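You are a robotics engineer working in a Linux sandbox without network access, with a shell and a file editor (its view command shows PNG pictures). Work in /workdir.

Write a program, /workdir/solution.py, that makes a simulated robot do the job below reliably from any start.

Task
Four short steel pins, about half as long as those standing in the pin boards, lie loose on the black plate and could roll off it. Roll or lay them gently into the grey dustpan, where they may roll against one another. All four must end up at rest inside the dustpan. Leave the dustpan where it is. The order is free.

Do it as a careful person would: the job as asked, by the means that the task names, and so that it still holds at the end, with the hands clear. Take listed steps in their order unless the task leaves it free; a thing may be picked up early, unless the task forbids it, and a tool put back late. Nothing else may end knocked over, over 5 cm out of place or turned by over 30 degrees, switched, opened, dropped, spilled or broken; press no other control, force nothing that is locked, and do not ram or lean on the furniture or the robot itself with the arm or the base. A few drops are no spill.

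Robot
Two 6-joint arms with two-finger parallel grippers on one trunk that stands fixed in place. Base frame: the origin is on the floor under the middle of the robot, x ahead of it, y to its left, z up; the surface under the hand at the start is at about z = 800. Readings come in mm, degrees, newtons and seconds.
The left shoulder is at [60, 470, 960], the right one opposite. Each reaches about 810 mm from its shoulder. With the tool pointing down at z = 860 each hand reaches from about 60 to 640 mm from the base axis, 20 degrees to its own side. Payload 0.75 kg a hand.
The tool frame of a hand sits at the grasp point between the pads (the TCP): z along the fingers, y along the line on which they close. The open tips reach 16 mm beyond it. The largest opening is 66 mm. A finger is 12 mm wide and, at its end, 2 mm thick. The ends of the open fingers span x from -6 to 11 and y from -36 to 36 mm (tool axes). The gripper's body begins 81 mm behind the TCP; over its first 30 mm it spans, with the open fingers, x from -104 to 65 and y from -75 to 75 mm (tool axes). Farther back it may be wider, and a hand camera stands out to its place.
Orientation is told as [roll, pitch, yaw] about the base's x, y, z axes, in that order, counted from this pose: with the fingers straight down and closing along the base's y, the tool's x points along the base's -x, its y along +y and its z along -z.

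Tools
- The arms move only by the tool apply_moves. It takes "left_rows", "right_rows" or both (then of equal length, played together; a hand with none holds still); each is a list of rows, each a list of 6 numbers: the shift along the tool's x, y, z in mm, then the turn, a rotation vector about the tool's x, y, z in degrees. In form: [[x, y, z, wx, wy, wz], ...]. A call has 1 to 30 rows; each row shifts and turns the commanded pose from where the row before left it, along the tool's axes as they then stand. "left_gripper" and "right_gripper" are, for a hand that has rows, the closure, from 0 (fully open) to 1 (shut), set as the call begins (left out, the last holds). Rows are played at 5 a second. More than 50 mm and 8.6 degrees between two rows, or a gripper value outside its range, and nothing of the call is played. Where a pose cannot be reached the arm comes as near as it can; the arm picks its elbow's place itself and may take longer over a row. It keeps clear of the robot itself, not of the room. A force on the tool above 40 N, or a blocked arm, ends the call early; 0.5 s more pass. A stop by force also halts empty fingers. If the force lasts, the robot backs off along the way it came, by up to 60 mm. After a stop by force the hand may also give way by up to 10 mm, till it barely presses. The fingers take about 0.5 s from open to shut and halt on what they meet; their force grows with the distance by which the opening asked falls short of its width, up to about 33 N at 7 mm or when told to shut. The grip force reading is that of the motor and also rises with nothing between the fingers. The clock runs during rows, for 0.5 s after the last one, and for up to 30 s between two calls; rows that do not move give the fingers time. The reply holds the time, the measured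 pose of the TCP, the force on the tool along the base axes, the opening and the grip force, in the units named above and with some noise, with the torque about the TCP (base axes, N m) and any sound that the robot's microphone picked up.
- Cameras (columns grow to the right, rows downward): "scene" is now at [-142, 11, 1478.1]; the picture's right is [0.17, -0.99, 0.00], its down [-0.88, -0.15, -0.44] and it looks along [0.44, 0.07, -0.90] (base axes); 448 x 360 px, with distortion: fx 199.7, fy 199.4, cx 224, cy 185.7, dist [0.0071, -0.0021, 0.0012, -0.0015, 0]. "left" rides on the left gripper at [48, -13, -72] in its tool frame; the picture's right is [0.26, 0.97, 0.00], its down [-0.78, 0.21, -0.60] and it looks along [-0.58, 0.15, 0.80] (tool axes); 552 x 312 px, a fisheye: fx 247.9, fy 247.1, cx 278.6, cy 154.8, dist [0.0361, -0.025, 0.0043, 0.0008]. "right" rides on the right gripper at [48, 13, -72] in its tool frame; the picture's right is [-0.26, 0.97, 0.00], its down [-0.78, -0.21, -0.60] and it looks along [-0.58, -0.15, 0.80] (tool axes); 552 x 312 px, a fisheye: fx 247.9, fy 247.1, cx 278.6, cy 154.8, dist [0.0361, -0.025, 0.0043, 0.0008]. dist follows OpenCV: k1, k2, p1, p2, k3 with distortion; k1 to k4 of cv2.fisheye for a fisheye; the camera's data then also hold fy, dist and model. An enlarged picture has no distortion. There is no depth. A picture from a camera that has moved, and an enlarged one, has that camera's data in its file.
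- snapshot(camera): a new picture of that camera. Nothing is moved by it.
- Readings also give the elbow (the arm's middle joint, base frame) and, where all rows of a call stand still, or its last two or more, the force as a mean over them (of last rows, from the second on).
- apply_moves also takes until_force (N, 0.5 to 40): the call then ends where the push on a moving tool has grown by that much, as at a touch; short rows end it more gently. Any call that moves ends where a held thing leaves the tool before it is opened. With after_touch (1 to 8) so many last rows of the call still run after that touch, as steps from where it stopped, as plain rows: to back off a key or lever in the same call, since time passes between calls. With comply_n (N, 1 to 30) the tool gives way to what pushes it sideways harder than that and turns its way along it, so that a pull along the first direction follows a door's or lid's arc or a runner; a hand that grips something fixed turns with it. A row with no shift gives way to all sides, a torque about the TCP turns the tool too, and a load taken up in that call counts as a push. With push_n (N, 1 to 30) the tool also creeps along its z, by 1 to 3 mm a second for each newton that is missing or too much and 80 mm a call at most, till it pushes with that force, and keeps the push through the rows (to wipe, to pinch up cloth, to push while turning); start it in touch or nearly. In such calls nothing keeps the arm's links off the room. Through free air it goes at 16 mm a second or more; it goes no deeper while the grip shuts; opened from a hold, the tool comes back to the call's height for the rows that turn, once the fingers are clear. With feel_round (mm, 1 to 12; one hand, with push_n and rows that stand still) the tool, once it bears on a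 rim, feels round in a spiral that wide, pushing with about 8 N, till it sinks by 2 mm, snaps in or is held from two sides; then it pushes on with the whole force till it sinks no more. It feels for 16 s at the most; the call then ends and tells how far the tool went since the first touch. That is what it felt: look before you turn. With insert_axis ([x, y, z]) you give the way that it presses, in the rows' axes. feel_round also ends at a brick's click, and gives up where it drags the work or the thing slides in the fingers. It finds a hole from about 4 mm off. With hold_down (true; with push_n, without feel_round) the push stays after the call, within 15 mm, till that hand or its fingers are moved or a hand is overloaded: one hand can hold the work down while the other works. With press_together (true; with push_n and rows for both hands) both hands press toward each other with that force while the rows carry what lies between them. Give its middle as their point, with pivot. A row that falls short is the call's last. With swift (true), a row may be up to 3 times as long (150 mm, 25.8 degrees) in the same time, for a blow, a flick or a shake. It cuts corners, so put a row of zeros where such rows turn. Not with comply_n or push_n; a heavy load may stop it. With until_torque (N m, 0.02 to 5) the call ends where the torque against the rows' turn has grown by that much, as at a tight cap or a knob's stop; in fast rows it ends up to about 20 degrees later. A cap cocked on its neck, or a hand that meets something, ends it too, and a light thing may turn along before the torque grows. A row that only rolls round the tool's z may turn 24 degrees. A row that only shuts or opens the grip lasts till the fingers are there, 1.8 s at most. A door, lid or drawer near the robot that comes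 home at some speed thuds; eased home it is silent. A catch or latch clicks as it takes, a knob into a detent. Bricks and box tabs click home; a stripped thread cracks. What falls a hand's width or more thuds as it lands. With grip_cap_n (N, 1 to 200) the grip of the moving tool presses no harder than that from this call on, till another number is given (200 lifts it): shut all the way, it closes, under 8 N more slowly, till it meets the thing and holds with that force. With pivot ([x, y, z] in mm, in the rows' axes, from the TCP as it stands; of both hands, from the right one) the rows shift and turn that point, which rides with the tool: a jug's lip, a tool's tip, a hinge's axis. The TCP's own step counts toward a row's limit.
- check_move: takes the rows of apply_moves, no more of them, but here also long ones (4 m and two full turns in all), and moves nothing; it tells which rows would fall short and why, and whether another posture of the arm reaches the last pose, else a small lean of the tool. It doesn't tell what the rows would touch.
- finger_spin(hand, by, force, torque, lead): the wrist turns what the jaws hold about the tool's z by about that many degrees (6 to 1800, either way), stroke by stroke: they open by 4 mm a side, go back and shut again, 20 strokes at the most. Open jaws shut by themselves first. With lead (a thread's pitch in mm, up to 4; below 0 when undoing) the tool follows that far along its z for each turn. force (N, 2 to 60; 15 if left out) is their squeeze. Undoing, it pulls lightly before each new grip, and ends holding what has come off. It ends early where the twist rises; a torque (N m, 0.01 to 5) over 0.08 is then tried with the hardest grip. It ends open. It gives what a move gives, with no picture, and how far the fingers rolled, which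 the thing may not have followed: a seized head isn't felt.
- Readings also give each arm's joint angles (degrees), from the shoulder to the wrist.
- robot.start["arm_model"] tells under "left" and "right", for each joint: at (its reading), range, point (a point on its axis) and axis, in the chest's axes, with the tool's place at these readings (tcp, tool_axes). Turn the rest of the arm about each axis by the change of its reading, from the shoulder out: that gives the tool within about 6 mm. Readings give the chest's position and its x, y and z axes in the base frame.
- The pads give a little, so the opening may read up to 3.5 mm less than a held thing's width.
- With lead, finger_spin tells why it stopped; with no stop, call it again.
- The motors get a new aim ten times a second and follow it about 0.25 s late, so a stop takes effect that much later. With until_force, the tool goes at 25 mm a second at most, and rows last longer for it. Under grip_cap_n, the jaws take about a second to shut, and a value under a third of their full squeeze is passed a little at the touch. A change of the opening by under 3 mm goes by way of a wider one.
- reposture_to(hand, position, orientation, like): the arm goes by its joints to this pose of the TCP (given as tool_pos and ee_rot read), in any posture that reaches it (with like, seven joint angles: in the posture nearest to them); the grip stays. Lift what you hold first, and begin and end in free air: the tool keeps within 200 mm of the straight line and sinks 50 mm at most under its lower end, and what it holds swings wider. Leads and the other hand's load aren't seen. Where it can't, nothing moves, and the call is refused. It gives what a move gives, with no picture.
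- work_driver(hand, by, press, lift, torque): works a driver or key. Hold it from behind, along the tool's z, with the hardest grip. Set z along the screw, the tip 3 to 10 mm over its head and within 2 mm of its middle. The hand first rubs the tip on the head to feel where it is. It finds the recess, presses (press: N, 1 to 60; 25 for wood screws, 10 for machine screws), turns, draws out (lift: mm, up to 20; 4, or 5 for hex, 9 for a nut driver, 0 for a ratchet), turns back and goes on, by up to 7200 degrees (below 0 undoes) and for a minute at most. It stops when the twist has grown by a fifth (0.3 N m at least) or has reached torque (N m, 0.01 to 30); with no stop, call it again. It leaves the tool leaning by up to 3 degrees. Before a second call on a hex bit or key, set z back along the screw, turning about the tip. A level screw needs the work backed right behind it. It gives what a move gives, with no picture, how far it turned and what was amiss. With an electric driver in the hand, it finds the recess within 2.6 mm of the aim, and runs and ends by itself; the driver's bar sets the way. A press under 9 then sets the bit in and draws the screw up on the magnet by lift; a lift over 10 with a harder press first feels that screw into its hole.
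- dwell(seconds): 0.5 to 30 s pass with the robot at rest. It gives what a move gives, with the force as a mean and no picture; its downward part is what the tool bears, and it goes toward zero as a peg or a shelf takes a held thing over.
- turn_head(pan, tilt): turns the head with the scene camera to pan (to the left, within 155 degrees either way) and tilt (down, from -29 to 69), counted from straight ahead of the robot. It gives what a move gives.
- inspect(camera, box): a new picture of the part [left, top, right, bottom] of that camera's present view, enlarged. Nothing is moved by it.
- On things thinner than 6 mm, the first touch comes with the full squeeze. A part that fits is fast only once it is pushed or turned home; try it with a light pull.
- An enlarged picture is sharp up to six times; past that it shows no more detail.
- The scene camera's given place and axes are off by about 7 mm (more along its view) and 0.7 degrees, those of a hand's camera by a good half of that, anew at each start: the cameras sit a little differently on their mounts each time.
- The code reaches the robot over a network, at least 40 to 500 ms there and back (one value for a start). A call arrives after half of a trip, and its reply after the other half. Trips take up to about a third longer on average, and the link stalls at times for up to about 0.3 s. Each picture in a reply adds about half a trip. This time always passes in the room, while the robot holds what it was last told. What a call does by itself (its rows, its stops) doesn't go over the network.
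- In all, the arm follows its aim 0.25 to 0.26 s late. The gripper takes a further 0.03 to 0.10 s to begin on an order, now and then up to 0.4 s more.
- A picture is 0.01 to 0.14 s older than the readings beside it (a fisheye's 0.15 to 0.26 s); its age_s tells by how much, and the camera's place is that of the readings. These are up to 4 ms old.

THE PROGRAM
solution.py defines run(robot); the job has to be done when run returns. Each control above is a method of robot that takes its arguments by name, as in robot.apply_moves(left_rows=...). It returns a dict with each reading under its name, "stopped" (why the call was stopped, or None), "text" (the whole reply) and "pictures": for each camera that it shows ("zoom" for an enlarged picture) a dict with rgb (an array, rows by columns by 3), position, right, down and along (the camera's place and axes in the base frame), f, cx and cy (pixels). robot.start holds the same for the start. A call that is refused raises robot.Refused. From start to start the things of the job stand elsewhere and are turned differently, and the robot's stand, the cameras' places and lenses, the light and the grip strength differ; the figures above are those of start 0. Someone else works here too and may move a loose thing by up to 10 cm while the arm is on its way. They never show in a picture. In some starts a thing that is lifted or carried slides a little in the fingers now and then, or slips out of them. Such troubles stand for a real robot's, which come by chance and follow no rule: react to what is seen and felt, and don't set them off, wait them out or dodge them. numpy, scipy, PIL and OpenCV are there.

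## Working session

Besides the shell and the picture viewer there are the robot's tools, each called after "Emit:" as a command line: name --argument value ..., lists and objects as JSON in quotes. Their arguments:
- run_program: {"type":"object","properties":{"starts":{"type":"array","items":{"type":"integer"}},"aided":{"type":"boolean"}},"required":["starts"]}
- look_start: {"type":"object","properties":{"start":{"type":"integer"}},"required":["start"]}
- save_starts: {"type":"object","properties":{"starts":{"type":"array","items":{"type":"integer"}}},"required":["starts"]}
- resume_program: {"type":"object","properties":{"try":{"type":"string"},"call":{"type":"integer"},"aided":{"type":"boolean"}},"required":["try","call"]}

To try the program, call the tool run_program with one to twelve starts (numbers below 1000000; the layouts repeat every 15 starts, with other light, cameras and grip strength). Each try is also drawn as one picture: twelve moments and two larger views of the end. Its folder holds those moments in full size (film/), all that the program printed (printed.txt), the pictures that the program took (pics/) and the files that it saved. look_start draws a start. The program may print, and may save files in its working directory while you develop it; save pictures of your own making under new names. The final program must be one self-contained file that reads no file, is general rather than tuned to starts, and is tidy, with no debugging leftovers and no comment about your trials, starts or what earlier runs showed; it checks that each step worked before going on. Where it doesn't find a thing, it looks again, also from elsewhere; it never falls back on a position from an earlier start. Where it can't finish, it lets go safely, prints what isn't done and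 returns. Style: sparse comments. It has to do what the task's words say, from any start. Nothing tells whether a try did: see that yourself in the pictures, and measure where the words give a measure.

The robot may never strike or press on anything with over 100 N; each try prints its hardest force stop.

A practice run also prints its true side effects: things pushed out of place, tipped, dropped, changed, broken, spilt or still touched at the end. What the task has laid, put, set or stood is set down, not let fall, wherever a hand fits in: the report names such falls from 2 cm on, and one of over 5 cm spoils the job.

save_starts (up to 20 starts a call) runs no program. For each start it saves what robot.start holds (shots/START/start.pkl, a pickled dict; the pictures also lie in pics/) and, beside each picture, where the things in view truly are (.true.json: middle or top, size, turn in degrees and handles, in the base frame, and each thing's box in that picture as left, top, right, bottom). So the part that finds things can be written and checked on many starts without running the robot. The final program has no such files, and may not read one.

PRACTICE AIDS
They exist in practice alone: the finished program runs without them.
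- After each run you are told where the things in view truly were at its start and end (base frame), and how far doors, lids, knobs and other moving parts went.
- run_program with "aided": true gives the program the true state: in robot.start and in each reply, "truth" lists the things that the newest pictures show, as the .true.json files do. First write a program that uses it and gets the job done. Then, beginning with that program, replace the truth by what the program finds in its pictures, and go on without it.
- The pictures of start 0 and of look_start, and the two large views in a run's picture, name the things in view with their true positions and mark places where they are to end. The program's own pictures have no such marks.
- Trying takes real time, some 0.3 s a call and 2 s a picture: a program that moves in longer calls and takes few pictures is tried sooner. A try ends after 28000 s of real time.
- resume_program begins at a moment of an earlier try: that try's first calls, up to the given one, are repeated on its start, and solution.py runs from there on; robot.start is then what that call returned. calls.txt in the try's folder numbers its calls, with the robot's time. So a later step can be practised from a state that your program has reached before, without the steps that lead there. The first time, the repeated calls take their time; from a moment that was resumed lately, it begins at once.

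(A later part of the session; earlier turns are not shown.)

```bash
cd /workdir && ls src dev && wc -l src/*.py && cat src/10_head.py src/20_view.py src/30_pan.py
```

```text
dev:
a1.py
a2.py
a3.py
a4.py
a5.py
a6.py
a7.py
a8.py
a9.py
b1.py
b2.py
b3.py
b4.py
b5.pkl
b5.py
b6.py
b7.py
base.py
data.py
e1.py
e2.py
e3.py
e4.py
e5.py
e6.py
grip.png
kin.py
lib.py
m1.png
m2.png
mk.sh
mont.py
off.pkl
off2.pkl
wrap.py

src:
10_head.py
20_view.py
30_pan.py
35_find.py
40_hand.py
50_arm.py
60_plan.py
70_job.py
   82 src/10_head.py
  100 src/20_view.py
   85 src/30_pan.py
  156 src/35_find.py
   72 src/40_hand.py
  169 src/50_arm.py
  185 src/60_plan.py
  184 src/70_job.py
 1033 total
"""Lay the four loose steel pins crosswise into the dustpan.

Lengths are in mm, angles in degrees. A thing on the plate has the pose (x, y, yaw). The
dustpan's frame has its origin in the middle of its floor, u toward the lip and v across.
A hand's pose is (x, y, z, yaw, roll, pitch): it rolls about the pin and pitches along it.
"""
import itertools
from collections import namedtuple
from functools import lru_cache
from types import SimpleNamespace

import cv2
import numpy as np
from scipy.optimize import least_squares
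from scipy.spatial.transform import Rotation

PLATE_Z = 800.0
WORK_AREA = ((130, 760), (-620, 620))
PIN_COUNT = 4
PIN_R = 11.0
PIN_BUTT, PIN_SHOULDER, PIN_TIP = -78.0, 73.0, 91.0  # along the pin from its centre of mass
PAN_BACK, PAN_KNEE, PAN_RIDGE, PAN_NOSE, PAN_LIP = -82.0, -30.0, 88.0, 122.0, 133.5
PAN_HALF, PAN_WALL, PAN_FLOOR, PAN_COMB = 122.5, 46.0, 3.5, -68.0
LAY_PITCH, LAST_SLOT = 31.0, 48.0
HANDLE = np.array([[-76.0, 0, 42], [-200, 0, 52]])
HANDLE_R = 12.0
FULL_OPENING = 66.0
TIP_Z, WRIST = 16.0, 200.0  # fingertips beyond the TCP, wrist behind it
MOST_STRETCH = 584.0
SIDE = {"left": 1, "right": -1}
UP = np.array([0.0, 0, 1])
DOWN_POSE = np.diag([-1.0, 1, -1])


class Setback(Exception):
    """A step did not go as planned."""


def turn(vector):
    return cv2.Rodrigues(np.radians(np.asarray(vector, float)))[0]


def turn_vector(matrix):
    return Rotation.from_matrix(matrix).as_rotvec(degrees=True)


def unit(v):
    return v / np.linalg.norm(v, axis=-1, keepdims=True)


def heading(yaw):
    return np.stack([np.cos(np.radians(yaw)), np.sin(np.radians(yaw)), np.zeros(np.shape(yaw))], axis=-1)


def bearing(vector):
    return np.degrees(np.arctan2(vector[..., 1], vector[..., 0]))


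def wrap(angle, period=360):
    return (angle + period / 2) % period - period / 2


def to_base(pose, points):
    return np.asarray(points, float) @ turn([0, 0, pose[2]]).T + [pose[0], pose[1], PLATE_Z]


def to_local(pose, points):
    return (np.asarray(points, float) - [pose[0], pose[1], PLATE_Z]) @ turn([0, 0, pose[2]])


def line(a, b, step):
    """Points about a step apart between a and b."""
    a, b = np.asarray(a, float), np.asarray(b, float)
    n = max(1, round(np.linalg.norm(b - a) / step))
    return a + np.outer((np.arange(n) + 0.5) / n, b - a)


def segment_distance(points, a, b):
    t = np.clip((points - a) @ (b - a) / ((b - a) @ (b - a)), 0, 1)
    return np.linalg.norm(points - a - t[..., None] * (b - a), axis=-1)


class View:
    """A picture with its camera; `free` marks the pixels that show the room."""

    def __init__(self, picture):
        self.position = np.array(picture["position"], float)
        self.axes = np.array([picture[k] for k in ("right", "down", "along")], float).T
        self.focal = np.array([picture["f"], picture.get("fy", picture["f"])])
        self.centre = np.array([picture["cx"], picture["cy"]])
        self.fisheye = picture["dist"][:4] if picture.get("model") == "fisheye" else None
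        grey = cv2.GaussianBlur(np.asarray(picture["rgb"], np.float32).mean(axis=2), (0, 0), 0.8)
        self.level = np.log(grey + 12)
        self.free = np.ones(grey.shape, np.uint8)
        if self.fisheye is not None:
            rim = cv2.morphologyEx((grey < 3).astype(np.uint8), cv2.MORPH_OPEN, np.ones((5, 5)))
            self.free = 1 - cv2.dilate(rim, np.ones((9, 9)))

    def pixels(self, local):
        """Where points given in the camera's axes show."""
        if self.fisheye is None:
            return local[..., :2] / np.maximum(local[..., 2:], 1e-3) * self.focal + self.centre
        radius = np.maximum(np.hypot(local[..., 0], local[..., 1]), 1e-6)
        angle = np.minimum(np.arctan2(radius, local[..., 2]), 1.6)
        bent = angle * np.polyval([*self.fisheye[::-1], 1], angle ** 2)
        return local[..., :2] * (bent / radius)[..., None] * self.focal + self.centre

    def project(self, points):
        return self.pixels((points - self.position) @ self.axes)

    def sample(self, pixels):
        """Log brightness at these pixels, NaN where the room is not seen."""
        flat = np.clip(pixels, -1e4, 1e4).reshape(-1, 2).astype(np.float32)
        n = len(flat)
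        grid = np.resize(flat, (n // 1000 + 1, 1000, 2))
        level = cv2.remap(self.level, grid, None, cv2.INTER_LINEAR, borderMode=cv2.BORDER_REPLICATE)
        level[cv2.remap(self.free, grid, None, cv2.INTER_NEAREST) == 0] = np.nan
        return level.ravel()[:n].reshape(pixels.shape[:-1])

    def at(self, points):
        return self.sample(self.project(points))

    def hide(self, points, margin):
        """Mask the outline of a convex body."""
        hull = cv2.convexHull(np.clip(self.project(points), -2e3, 2e3).astype(np.int32))
        cv2.fillConvexPoly(self.free, hull, 0)
        cv2.polylines(self.free, [hull], True, 0, 2 * margin)


def mean_seen(values, axis=-1, least=1):
    seen = np.isfinite(values)
    count = seen.sum(axis=axis)
    return np.where(count >= least, np.where(seen, values, 0).sum(axis=axis) / np.maximum(count, 1), np.nan)


def find_steps(view, pixels, normals, reach):
    """How far along its normal each pixel's bright-to-dark step lies, and how strong it is."""
    shifts = np.arange(-reach - 1.5, reach + 2, 0.5)
    profile = view.sample(pixels[:, None] + shifts[:, None] * normals[:, None])
    ratio = np.nan_to_num(profile[:, :-4] - profile[:, 4:], nan=0)
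    step = np.nan_to_num(np.exp(profile[:, :-4]) - np.exp(profile[:, 4:]), nan=0)
    shifts, rows = shifts[2:-2], np.arange(len(step))
    best = 1 + np.argmax((np.minimum(step, 200 * ratio) * np.exp(-0.5 * (shifts / reach) ** 2))[:, 1:-1], axis=1)
    before, peak, after = (step[rows, best + k] for k in (-1, 0, 1))
    fine = np.clip((before - after) / np.minimum(2 * (before - 2 * peak + after), -1e-6), -1, 1)
    seen = np.isfinite(profile[:, profile.shape[1] // 2])
    return shifts[best] + 0.5 * fine, np.where(seen, ratio[rows, best], np.nan)


def fit_outline(view, outline, place, guess, spread, reaches, start=None, least_step=0.12):
    """Fit parameters so that a model's outline lies on the picture's edges.

    outline(x) gives model points and their dark-side neighbours, place(x, points) their pixels.
    Returns the parameters, the share of visible points that found an edge, and their count.
    """
    x = np.array(guess if start is None else start, float)
    share, count = 0.0, 0
    for reach in reaches:
        points, beside = outline(x)
        pixels = place(x, points)
        normals = unit(place(x, beside) - pixels + 1e-9)
        shift, strength = find_steps(view, pixels, normals, reach)
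        good = np.nan_to_num(strength) > least_step
        if good.sum() < 8:
            return x, 0.0, 0
        target = (pixels + shift[:, None] * normals)[good]
        weight = np.minimum(strength[good] / 0.3, 1)

        def misses(p):
            return ((place(p, points[good]) - target) * normals[good]).sum(axis=1)

        for _ in range(3):
            miss = misses(x)
            slope = np.stack([(misses(x + 0.01 * d) - miss) / 0.01 for d in np.eye(len(x))], axis=1)
            w = weight / (1 + (miss / (0.3 * reach)) ** 2) / 3
            prior = 1 / np.square(spread)
            x -= np.linalg.solve(slope.T * w @ slope + np.diag(prior), slope.T * w @ miss + prior * (x - guess))
        count = int((np.abs(misses(x)) < 1.5).sum())
        share = count / np.isfinite(strength).sum()
    return x, share, count


def side_wall(v):
    return [(PAN_BACK, v, 0), (PAN_BACK, v, PAN_WALL), (PAN_KNEE, v, PAN_WALL), (PAN_NOSE, v, 3), (PAN_NOSE, v, 0)]


def across_pan(u0, z0, u1, z1):
    return [(u0, -PAN_HALF, z0), (u0, PAN_HALF, z0), (u1, PAN_HALF, z1), (u1, -PAN_HALF, z1)]


# Faces with their shade: 2 is the bright plastic, 1 the rubber lip, 0 the plate around them.
PAN_FACES = [(np.array(face, float), shade) for face, shade in [
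    (side_wall(PAN_HALF), 2), (side_wall(-PAN_HALF), 2), (across_pan(PAN_BACK, 0, PAN_BACK, PAN_WALL), 2),
    (across_pan(PAN_BACK, PAN_FLOOR, PAN_RIDGE, 5), 2), (across_pan(PAN_RIDGE, 5, PAN_LIP, 0.5), 1)]]


def pan_shade(eye, points):
    """The shade seen along the rays from eye through points (dustpan frame); -1 on the handle."""
    rays = unit(points - eye)
    depth = np.full(rays.shape[:-1], np.inf)
    shades = np.zeros(rays.shape[:-1], int)
    for face, shade in PAN_FACES:
        sides = np.roll(face, -1, axis=0) - face
        normal = np.cross(sides[0], sides[1])
        distance = (face[0] - eye) @ normal / (rays @ normal + 1e-9)
        inward = np.cross(normal, sides)
        hits = eye + distance[..., None] * rays
        inside = (hits @ inward.T >= (face * inward).sum(axis=1)).all(axis=-1) & (distance > 0) & (distance < depth)
        depth[inside], shades[inside] = distance[inside], shade
    spine = line(*HANDLE, 8) - eye
    shades[((spine ** 2).sum(axis=1) - (rays @ spine.T) ** 2).min(axis=-1) < (HANDLE_R + 3) ** 2] = -1
    return shades


def pan_outline(eye):
    """Points on the dustpan's bright-to-dark edges as seen from eye, and their dark neighbours."""
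    edges = [(face[i - 1], face[i]) for face, _ in PAN_FACES[:2] for i in (1, 2, 3, 0)]
    edges += [PAN_FACES[2][0][:2], PAN_FACES[2][0][2:], PAN_FACES[4][0][:2], PAN_FACES[4][0][2:]]
    runs = [line(a, b, 5) for a, b in edges]
    points = np.vstack(runs)
    aside = np.vstack([unit(np.cross(run - eye, b - a)) for run, (a, b) in zip(runs, edges)])
    one, other = pan_shade(eye, points + 1.5 * aside), pan_shade(eye, points - 1.5 * aside)
    keep = (one != other) & (one >= 0) & (other >= 0)
    return points[keep], (points + np.sign(other - one)[:, None] * aside)[keep]


def slide_outline(view, pixels, normals, reach, twists):
    """The picture shift and twist (about the outline's middle) that best lays it on edges."""
    step = max(2, reach / 14)
    grid = np.arange(-reach, reach + 0.1, step)
    shifts = np.stack(np.meshgrid(grid, grid), axis=-1).reshape(-1, 1, 2)
    middle = pixels.mean(axis=0)
    best = (-np.inf, pixels)
    for twist in twists:
        spin = turn([0, 0, twist])[:2, :2].T
        moved, out = (pixels - middle) @ spin + middle + shifts, 1.3 * step * normals @ spin
        score = np.nansum(np.tanh(2 * (view.sample(moved - out) - view.sample(moved + out))), axis=1)
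        if score.max() > best[0]:
            best = (score.max(), moved[score.argmax()])
    return best[1]


def fit_pan(view, pose, spread, reach, twists, pivot=None):
    """Fit the dustpan's pose and, about pivot, a rise and tilt of the camera.

    Returns [x, y, yaw, rise, tilt x, tilt y], the share of matched edge points and their count.
    """
    pivot = view.position if pivot is None else pivot

    def local_eye(x):
        return to_local(x, turn([x[4], x[5], 0]) @ (view.position - pivot) + pivot + x[3] * UP)

    def place(x, points):
        return view.project((to_base(x, points) - pivot - x[3] * UP) @ turn([x[4], x[5], 0]) + pivot)

    guess = np.array([*pose, 0, 0, 0], float)
    points, beside = (p[::2] for p in pan_outline(local_eye(guess)))
    pixels = place(guess, points)
    near = (np.abs(pixels - view.centre) < view.centre + reach).all(axis=1)
    if near.sum() < 10:
        return guess, 0.0, 0
    points, pixels, normals = points[near], pixels[near], unit(place(guess, beside[near]) - pixels[near])
    slid = slide_outline(view, pixels, normals, reach, twists)
    start = least_squares(lambda x: np.r_[(place(x, points) - slid).ravel() / 15, (x - guess) / spread], guess).x
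    return fit_outline(view, lambda x: pan_outline(local_eye(x)), place, guess, spread, (10, 7, 5, 3, 2), start=start)
```

```bash
cd /workdir && cat src/35_find.py src/40_hand.py
```

```text
def top_view(views, z, step):
    """The work area as seen straight from above at height z: its grid and its log brightness."""
    xs, ys = (np.arange(*limits, step) for limits in WORK_AREA)
    grid = np.stack([*np.meshgrid(xs, ys, indexing="ij"), np.full((len(xs), len(ys)), z)], axis=-1)
    return grid, mean_seen(np.array([view.at(grid) for view in views]), axis=0)


def match_turned(image, step, radius, weights, yaws):
    """Correlate an image with the template weights(u, v, yaw); the best score and its yaw."""
    span = np.arange(-(radius // step), radius // step + 1) * step
    x, y = np.meshgrid(span, span, indexing="ij")
    image = np.nan_to_num(image).astype(np.float32)
    best, best_yaw = np.full(image.shape, -np.inf, np.float32), np.zeros(image.shape)
    for yaw in yaws:
        c, s, _ = heading(yaw)
        kernel = weights(c * x + s * y, c * y - s * x, yaw).astype(np.float32)
        score = cv2.filter2D(image, -1, kernel / np.abs(kernel).sum(), borderType=cv2.BORDER_CONSTANT)
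        best_yaw[score > best] = yaw
        best = np.maximum(best, score)
    return best, best_yaw


def pan_guesses(views):
    """The likeliest rough poses of the dustpan."""
    def template(u, v, yaw):
        eye = to_local([*np.mean(WORK_AREA, axis=1), yaw], views[0].position)
        shade = pan_shade(eye, np.dstack([u, v, 0 * u]))
        bright = np.isin(shade, (-1, 2)).astype(np.uint8)
        inner, outer = cv2.erode(bright, np.ones((7, 7))), cv2.dilate(bright, np.ones((7, 7)))
        return np.select([inner > 0, bright > 0, outer > 0], [0.3, 1, -1], 0)

    grid, level = top_view(views, PLATE_Z, 6)
    bright = np.clip((level - np.nanpercentile(level, 35) - 0.4) / 0.5, 0, 1) - 0.5
    score, yaws = match_turned(bright, 6, 260, template, range(0, 360, 6))
    for _ in range(3):
        at = np.unravel_index(score.argmax(), score.shape)
        score[np.linalg.norm(grid - grid[at], axis=-1) < 60] = -np.inf
        yield np.array([*grid[at][:2], wrap(yaws[at])])


def pin_template(u, v, _):
    body = (np.abs(u) < 74) & (np.abs(v) < 8)
    flanks = (np.abs(u) < 74) & (np.abs(v) > 11) & (np.abs(v) < 17)
    ends = (np.abs(u) > 84) & (np.abs(u) < 100) & (np.abs(v) < 11)
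    return 1.0 * body - 1.0 * flanks - 0.7 * ends


def pin_probes():
    """Rows of place along a pin, offset across it, reach of the end's rim, and weight (+ on the pin)."""
    rows = [(s, t, 0, w) for s in np.linspace(PIN_BUTT + 8, PIN_SHOULDER - 3, 21)
            for t, w in ((0, 1), (5, 1), (8.5, 1), (12.5, -1.5), (15, -1))]
    rows += [(PIN_BUTT + d, t, 4, np.sign(d) * 2) for d in (-9, -6, -3, 3, 6) for t in (0, 4)]
    rows += [(PIN_SHOULDER + d, 8.5, 7, -np.sign(d) * 2) for d in (-5, -2, 2, 5, 8, 11)]
    rows += [(PIN_TIP + d, t, 5, -np.sign(d) * 2) for d in (-10, -6, -3, 3, 6) for t in (0, 3)]
    return np.array(sorted({(s, sign * t, rim, w) for s, t, rim, w in rows for sign in (1, -1)}))


PIN_PROBES = pin_probes()


def pin_points(eye, centres, axes):
    """The probes of pins with these centres and axes, laid out square to the view from eye."""
    s, t, rim, _ = PIN_PROBES.T
    along = ((centres - eye) * axes).sum(axis=1, keepdims=True)
    normal = np.cross(axes, centres - eye)
    distance = np.linalg.norm(normal, axis=1, keepdims=True)
    s = s + np.sign(s) * rim * np.abs(along + s) / distance
    return centres[:, None] + s[..., None] * axes[:, None] + t[:, None] * (normal / distance)[:, None]


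def pin_match(view, metal, centres, axes):
    """Probe by probe, how well pins at these places agree with the picture (-1 to 1, NaN if hidden)."""
    return (2 * metal(view.at(pin_points(view.position, centres, axes))) - 1) * np.sign(PIN_PROBES[:, 3])


def lying(poses, height=PIN_R):
    poses = np.atleast_2d(poses)
    return np.c_[poses[:, :2], np.full(len(poses), PLATE_Z + height)], heading(poses[:, 2])


def climb(score, start, steps, first):
    """Maximise score (of many rows at once) on ever finer grids; the first has these counts a side."""
    best, steps = np.array(start, float), np.array(steps, float)
    for counts in (first, *[[2] * len(first)] * 3):
        rows = best + steps * np.array(list(itertools.product(*(range(-n, n + 1) for n in counts))))
        best = rows[np.argmax(score(rows) - 2e-4 * np.abs((rows - start) / steps).sum(axis=1))]
        steps = steps / 2
    return best


def fit_pin(view, metal, pose, counts, height=PIN_R):
    """Fit a lying pin near pose. Returns its pose, its score (up to 1) and the share in sight."""
    frame = turn([0, 0, pose[2]]).T
    weights = np.abs(PIN_PROBES[:, 3]) / np.abs(PIN_PROBES[:, 3]).sum()

    def rate(moves):
        agree = pin_match(view, metal, *lying(pose + moves @ frame, height))
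        return np.nan_to_num(agree) @ weights, np.isfinite(agree) @ weights

    def mean_agreement(moves):
        score, seen = rate(moves)
        return score / (seen + 0.1)

    move = climb(mean_agreement, np.zeros(3), (4, 3, 2), counts)
    return pose + move @ frame, *np.ravel(rate(move[None]))


def brighter_than(plate):
    return lambda level: np.clip((level - plate - 0.15) / 0.35, 0, 1)


def pin_ends(pose, height=PIN_R):
    return to_base(pose, [[PIN_BUTT + 5, 0, height], [PIN_TIP - 5, 0, height]])


def hide_pan(view, pan):
    view.hide(to_base(pan, np.vstack([face for face, _ in PAN_FACES])), 1)
    box = np.array(list(itertools.product((-1, 1), repeat=3))) * HANDLE_R
    view.hide(to_base(pan, np.vstack([HANDLE[0] + box, HANDLE[1] + box])), 1)


def pin_candidates(view):
    """Scores and poses of what may be pins on the plate; the dustpan must be masked in the view."""
    grid, level = top_view([view], PLATE_Z + PIN_R, 2.5)
    metal = brighter_than(np.nanmedian(level))
    match, yaws = match_turned(metal(level) - 0.5, 2.5, 102, pin_template, range(0, 180, 4))
    for _ in range(10):
        at = np.unravel_index(match.argmax(), match.shape)
        if match[at] < 0.2:
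            return
        fits = [fit_pin(view, metal, np.array([*grid[at][:2], yaws[at] + flip]), (4, 1, 1)) for flip in (0, 180)]
        pose, score, _ = max(fits, key=lambda fit: fit[1])
        match[segment_distance(grid, *pin_ends(pose)) < 16] = -np.inf
        yield score, pose


def distinct_pins(candidates):
    """The candidates' poses, best first, without those that overlap a better one."""
    pins = []
    for _, pose in sorted(candidates, key=lambda candidate: -candidate[0]):
        spine = line(*pin_ends(pose), 10)
        if all(segment_distance(spine, *pin_ends(other)).min() > 14 for other in pins):
            pins.append(pose)
    return pins


def refind_pin(view, pose):
    """A pin's pose in a close view, or None if it does not lie near pose."""
    around = [(s, t, PIN_R) for s in range(-80, 121, 10) for t in range(-90, 91, 6)]
    levels = view.at(to_base(pose, around))
    if np.isfinite(levels).sum() < 20:
        return None
    pose, score, seen = fit_pin(view, brighter_than(np.nanpercentile(levels, 40)), pose, (6, 6, 3))
    return pose if seen > 0.3 and score > 0.5 * seen else None


# Cross sections of a finger: z, its x range, and its inner and outer face beyond the opening.
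FINGER = np.array([[16, -2.3, 7.7, 0, 1.6], [-37, -23, 18, 6, 25.6], [-51, -28, 28, 6, 26], [-76, -21, 21, 6, 26]])


def finger_corners(opening, side, sections=FINGER):
    return np.array([(x, side * (opening / 2 + y), s[0]) for s in sections for x in s[1:3] for y in s[3:5]])


def finger_sections(zs):
    return np.array([[np.interp(-z, -FINGER[:, 0], column) for column in FINGER.T] for z in zs])


def finger_outline(eye, opening):
    """Points on the silhouette of both fingertips as seen from eye, and their inner neighbours."""
    points, beside = [], []
    for side in (1, -1):
        corners = finger_corners(opening, side, finger_sections([TIP_Z, -20]))
        ahead = unit(corners.mean(axis=0) - eye)
        flat = ((corners - eye) / ((corners - eye) @ ahead)[:, None])[:, :2]
        ring = cv2.convexHull(flat.astype(np.float32), returnPoints=False).ravel()
        for a, b in zip(corners[ring], corners[np.roll(ring, 1)]):
            if max(a[2], b[2]) > 0:
                run = line(a, b, 1.0)
                aside = unit(np.cross(a - eye, b - eye))
                points.append(run)
                beside.append(run + aside * np.sign((corners.mean(axis=0) - a) @ aside))
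    return np.vstack(points), np.vstack(beside)


@lru_cache
def hand_points(opening):
    """Points on the fingers and on the hand's body, in the tool frame."""
    sections = finger_sections(np.r_[TIP_Z, 13, np.arange(10, -76, -6)])
    fingers = [(x, side * (opening / 2 + y), z) for z, x0, x1, *ys in sections
               for x in (x0, (x0 + x1) / 2, x1) for y in ys for side in (1, -1)]
    rail = itertools.product((-20, 0, 20), range(-75, 76, 10), (-76,))
    top = itertools.product((-35, 35), range(-75, 76, 10), (-97,))
    camera = itertools.product((44, 55, 66), (-24, -12, 0, 12, 24), (-70, -92))
    spare = itertools.product((-104, -82, -60), (-21, -7, 7, 21), (-95, -118, -140))
    return np.array(fingers), np.array([*rail, *top, *camera, *spare], float)


def tool_axes(pose):
    return Rotation.from_euler("ZXY", pose[..., 3:] * [1, 1, -1], degrees=True).as_matrix() @ DOWN_POSE


def on_tool(pose, points):
    return points @ tool_axes(pose).T + pose[:3]


def shifted(pose, shift):
    return pose + np.r_[shift, 0, 0, 0]


def backed_off(pose, distance):
    """The pose drawn back from a pin, square to it and along the fingers."""
    return shifted(pose, distance * turn([0, 0, pose[3]]) @ turn([pose[4], 0, 0]) @ UP)


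def moved_with(pose, old, new):
    """Where a pin's or a hand's pose goes when it moves along with a thing from old to new."""
    x, y, _ = to_base(new, to_local(old, [*pose[:2], 0]))
    moved = np.r_[x, y, pose[2:]]
    moved[2 if len(pose) == 3 else 3] += wrap(new[2] - old[2])
    return moved


def between(a, b, step):
    n = int(np.ceil(max(np.linalg.norm(b[:3] - a[:3]) / step, np.linalg.norm(b[3:] - a[3:]) / 6, 1)))
    return np.linspace(a, b, n + 1)[1:]
```

```bash
cd /workdir && cat src/50_arm.py
```

```text
class Arm:
    """One arm. Its poses are true ones: the readings, corrected by what its camera has seen."""

    def __init__(self, robot, hand):
        self.robot, self.hand = robot, hand
        start, model = robot.start, robot.start["arm_model"][hand]
        chest, origin = np.array(start["chest axes"]), np.array(start["chest position"])
        self.used = np.linalg.norm(model["axis"], axis=1) > 0.5
        self.zero = np.array(model["at"])[self.used]
        self.joint_points = np.array(model["point"])[self.used] @ chest + origin
        self.joint_axes = unit(np.array(model["axis"])[self.used] @ chest)
        self.zero_tcp = np.array(model["tcp"]) @ chest + origin
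        self.zero_axes = Rotation.from_matrix((np.array(model["tool_axes"]) @ chest).T).as_matrix()
        self.shoulder = self.joint_points[1]
        self.rest = np.array([190.0, 430 * SIDE[hand], 1060, 0, 0, 0])
        camera = View(start["pictures"][hand])
        self.mount = (camera.position - self.zero_tcp) @ self.zero_axes
        self.mount_axes = self.zero_axes.T @ camera.axes
        self.mount_error, self.joint_error, self.sense = np.zeros(3), np.zeros(6), np.zeros(6)
        self.read(start)
        self.command = self.forward(self.joints)[:2]

    def read(self, reply):
        angles = Rotation.from_euler("xyz", reply[f"{self.hand}_ee_rot"], degrees=True)
        joints = np.array(reply[f"{self.hand}_joint angles"])[self.used]
        self.joints = self.solve(reply[f"{self.hand}_tool_pos"], angles.as_matrix() @ DOWN_POSE, joints)
        self.opening = reply[f"{self.hand}_grip_width"]

    def forward(self, joints):
        """The TCP, the tool's axes and the Jacobian at these joint angles."""
        spin, shift, axes, points = np.eye(3), np.zeros(3), [], []
        for axis, point, angle in zip(self.joint_axes, self.joint_points, joints - self.zero):
            axes.append(spin @ axis)
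            points.append(spin @ point + shift)
            spin = spin @ turn(axis * angle)
            shift = points[-1] - spin @ point
        tcp = spin @ self.zero_tcp + shift
        return tcp, spin @ self.zero_axes, np.hstack([np.cross(axes, tcp - np.array(points)), axes]).T

    def solve(self, position, axes, joints):
        scale = np.repeat([1, WRIST], 3)
        for _ in range(40):
            tcp, now, jacobian = self.forward(joints)
            error = scale * np.r_[position - tcp, cv2.Rodrigues(axes @ now.T)[0].ravel()]
            if np.linalg.norm(error) < 0.05:
                break
            jacobian *= scale[:, None]
            change = np.linalg.solve(jacobian.T @ jacobian + 50 * np.eye(6), jacobian.T @ error)
            joints = joints + np.degrees(change) * min(1, 0.3 / np.abs(change).max())
        return joints

    def lag(self, joints, sense):
        """How far friction and sag leave the joints behind their command."""
        reach = np.linalg.norm(self.forward(joints)[0][:2] - self.shoulder[:2])
        friction = np.array([0.15, 0.3 + 0.0014 * reach, 0.35, 0.1, 0.2, 0.15])
        return friction * (sense - [0, 1, 0, 0, 0, 0])

    def unwound(self, yaw):
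        """The same yaw, counted from the middle of the wrist's range."""
        ahead = -35 * SIDE[self.hand]
        return wrap(yaw - ahead) + ahead

    def stretch(self, poses):
        """The distance from the shoulder to the wrist."""
        return np.linalg.norm(poses[..., :3] - WRIST * tool_axes(poses)[..., 2] - self.shoulder, axis=-1)

    def strain(self, poses):
        """A cost for stretching, leaning and twisting; infinite out of reach."""
        stretch = self.stretch(poses)
        twist = np.abs(poses[..., 3] - bearing(poses[..., :3] - self.shoulder))
        cost = (np.maximum(stretch - 540, 0) / 14) ** 2 + (poses[..., 4] / 9) ** 2 + (twist / 70) ** 4
        return np.where((stretch < MOST_STRETCH) & (stretch > 200) & (twist < 150), cost, np.inf)

    @property
    def pose(self):
        position, axes, _ = self.forward(self.joints + self.joint_error)
        yaw, roll, pitch = Rotation.from_matrix(axes @ DOWN_POSE).as_euler("ZXY", degrees=True)
        return np.array([*position, self.unwound(yaw), roll, -pitch])

    @property
    def holding(self):
        return 2 * PIN_R - 3.5 < self.opening < 2 * PIN_R + 1

    def move(self, *targets, opening=None, step=30):
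        """Go through these poses, leading each joint by its friction."""
        joints, commands = self.joints, []
        offset = self.solve(*self.command, joints) - joints - self.lag(joints, self.sense)
        for a, b in zip([self.pose, *targets], targets):
            for pose in between(a, b, step):
                before = joints
                joints = self.solve(pose[:3], tool_axes(pose), joints + self.joint_error) - self.joint_error
                self.sense = np.clip(self.sense + 10 * (joints - before), -1, 1)
                commands.append(self.forward(joints + offset + self.lag(joints, self.sense))[:2])
        self.play([row for command in commands for row in self.rows_to(*command)] + [[0] * 6], opening)

    def settle(self, target, tolerance=2.0):
        for _ in range(3):
            if np.linalg.norm(self.pose[:3] - target[:3]) > tolerance:
                self.move(target, step=10)

    def rows_to(self, position, axes):
        shift, now = position - self.command[0], self.command[1]
        spin = turn_vector(now.T @ axes)
        n = int(max(np.linalg.norm(shift) / 48, np.linalg.norm(spin) / 8.2)) + 1
        self.command = position, axes
        return [np.r_[shift / n @ now @ turn(spin * i / n), spin / n].tolist() for i in range(n)]

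    def play(self, rows, opening):
        grip = {} if opening is None else {f"{self.hand}_gripper": float(1 - opening / FULL_OPENING)}
        for i in range(0, len(rows), 30):
            reply = self.robot.apply_moves(**{f"{self.hand}_rows": rows[i:i + 30]}, **grip)
            self.read(reply)
            if reply["stopped"] or "out of reach" in reply["text"]:
                self.command = self.forward(self.joints)[:2]
                raise Setback(f"the {self.hand} arm stopped: {reply['stopped'] or 'out of reach'}")

    def grip(self, opening):
        self.play([[0] * 6] * 3, opening)

    def picture(self):
        return View(self.robot.snapshot(camera=self.hand)["pictures"][self.hand])

    def place_camera(self, view):
        """Give a view of this hand's camera its true place, and mask the fingers in it."""
        pose = self.pose
        view.position = on_tool(pose, self.mount + self.mount_error)
        view.axes = tool_axes(pose) @ self.mount_axes
        sections = finger_sections(np.linspace(TIP_Z, -70, 10))
        for side, i in itertools.product((1, -1), range(len(sections) - 1)):
            view.hide(on_tool(pose, finger_corners(self.opening, side, sections[i:i + 2])), 4)
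        return view

    def look(self):
        return self.place_camera(self.picture())

    def find_mount(self, view):
        """Find where the camera sits from the fingertips, which must show against something bright."""
        def place(error, points):
            return view.pixels((points - self.mount - error) @ self.mount_axes)

        nominal = np.zeros(3)
        points, beside = finger_outline(self.mount, self.opening)
        pixels = place(nominal, points)
        slid = slide_outline(view, pixels, unit(place(nominal, beside) - pixels), 24, [0])
        start = least_squares(lambda x: np.r_[(place(x, points) - slid).ravel() / 15, x / 3], nominal).x
        error, share, _ = fit_outline(view, lambda x: finger_outline(self.mount + x, self.opening), place,
                                      nominal, np.full(3, 3.0), (8, 5, 3, 2), start, least_step=0.2)
        if share > 0.6:
            self.mount_error = error
        return share > 0.6

    def correct(self, error):
        """Take a seen error of the hand's pose (shift, turn) into the joints' errors."""
        jacobian = self.forward(self.joints)[2] * np.repeat([np.radians(1), 1], 3)[:, None]
        noise = np.diag(np.square([1.2, 1.2, 0.4, 0.08, 0.08, 0.12]))
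        self.joint_error += jacobian.T @ np.linalg.solve(jacobian @ jacobian.T + noise, error)

    def sight_pan(self, view, pan, spread):
        """The dustpan's pose as this hand sees it, or None. It also corrects the hand's pose."""
        before = self.pose[:3]
        fit, share, count = fit_pan(view, pan, np.array(spread), 45, (-5, 0, 5), before)
        if share < 0.55 or count < 40:
            return None
        twist = pan[2] - fit[2] if abs(pan[2] - fit[2]) < 10 else 0
        self.correct([0, 0, *fit[3:], twist])
        centre = self.pose[:3] + turn([0, 0, twist]) @ (to_base(fit, [0, 0, 0]) - before)
        return np.array([*centre[:2], fit[2] + twist])
```

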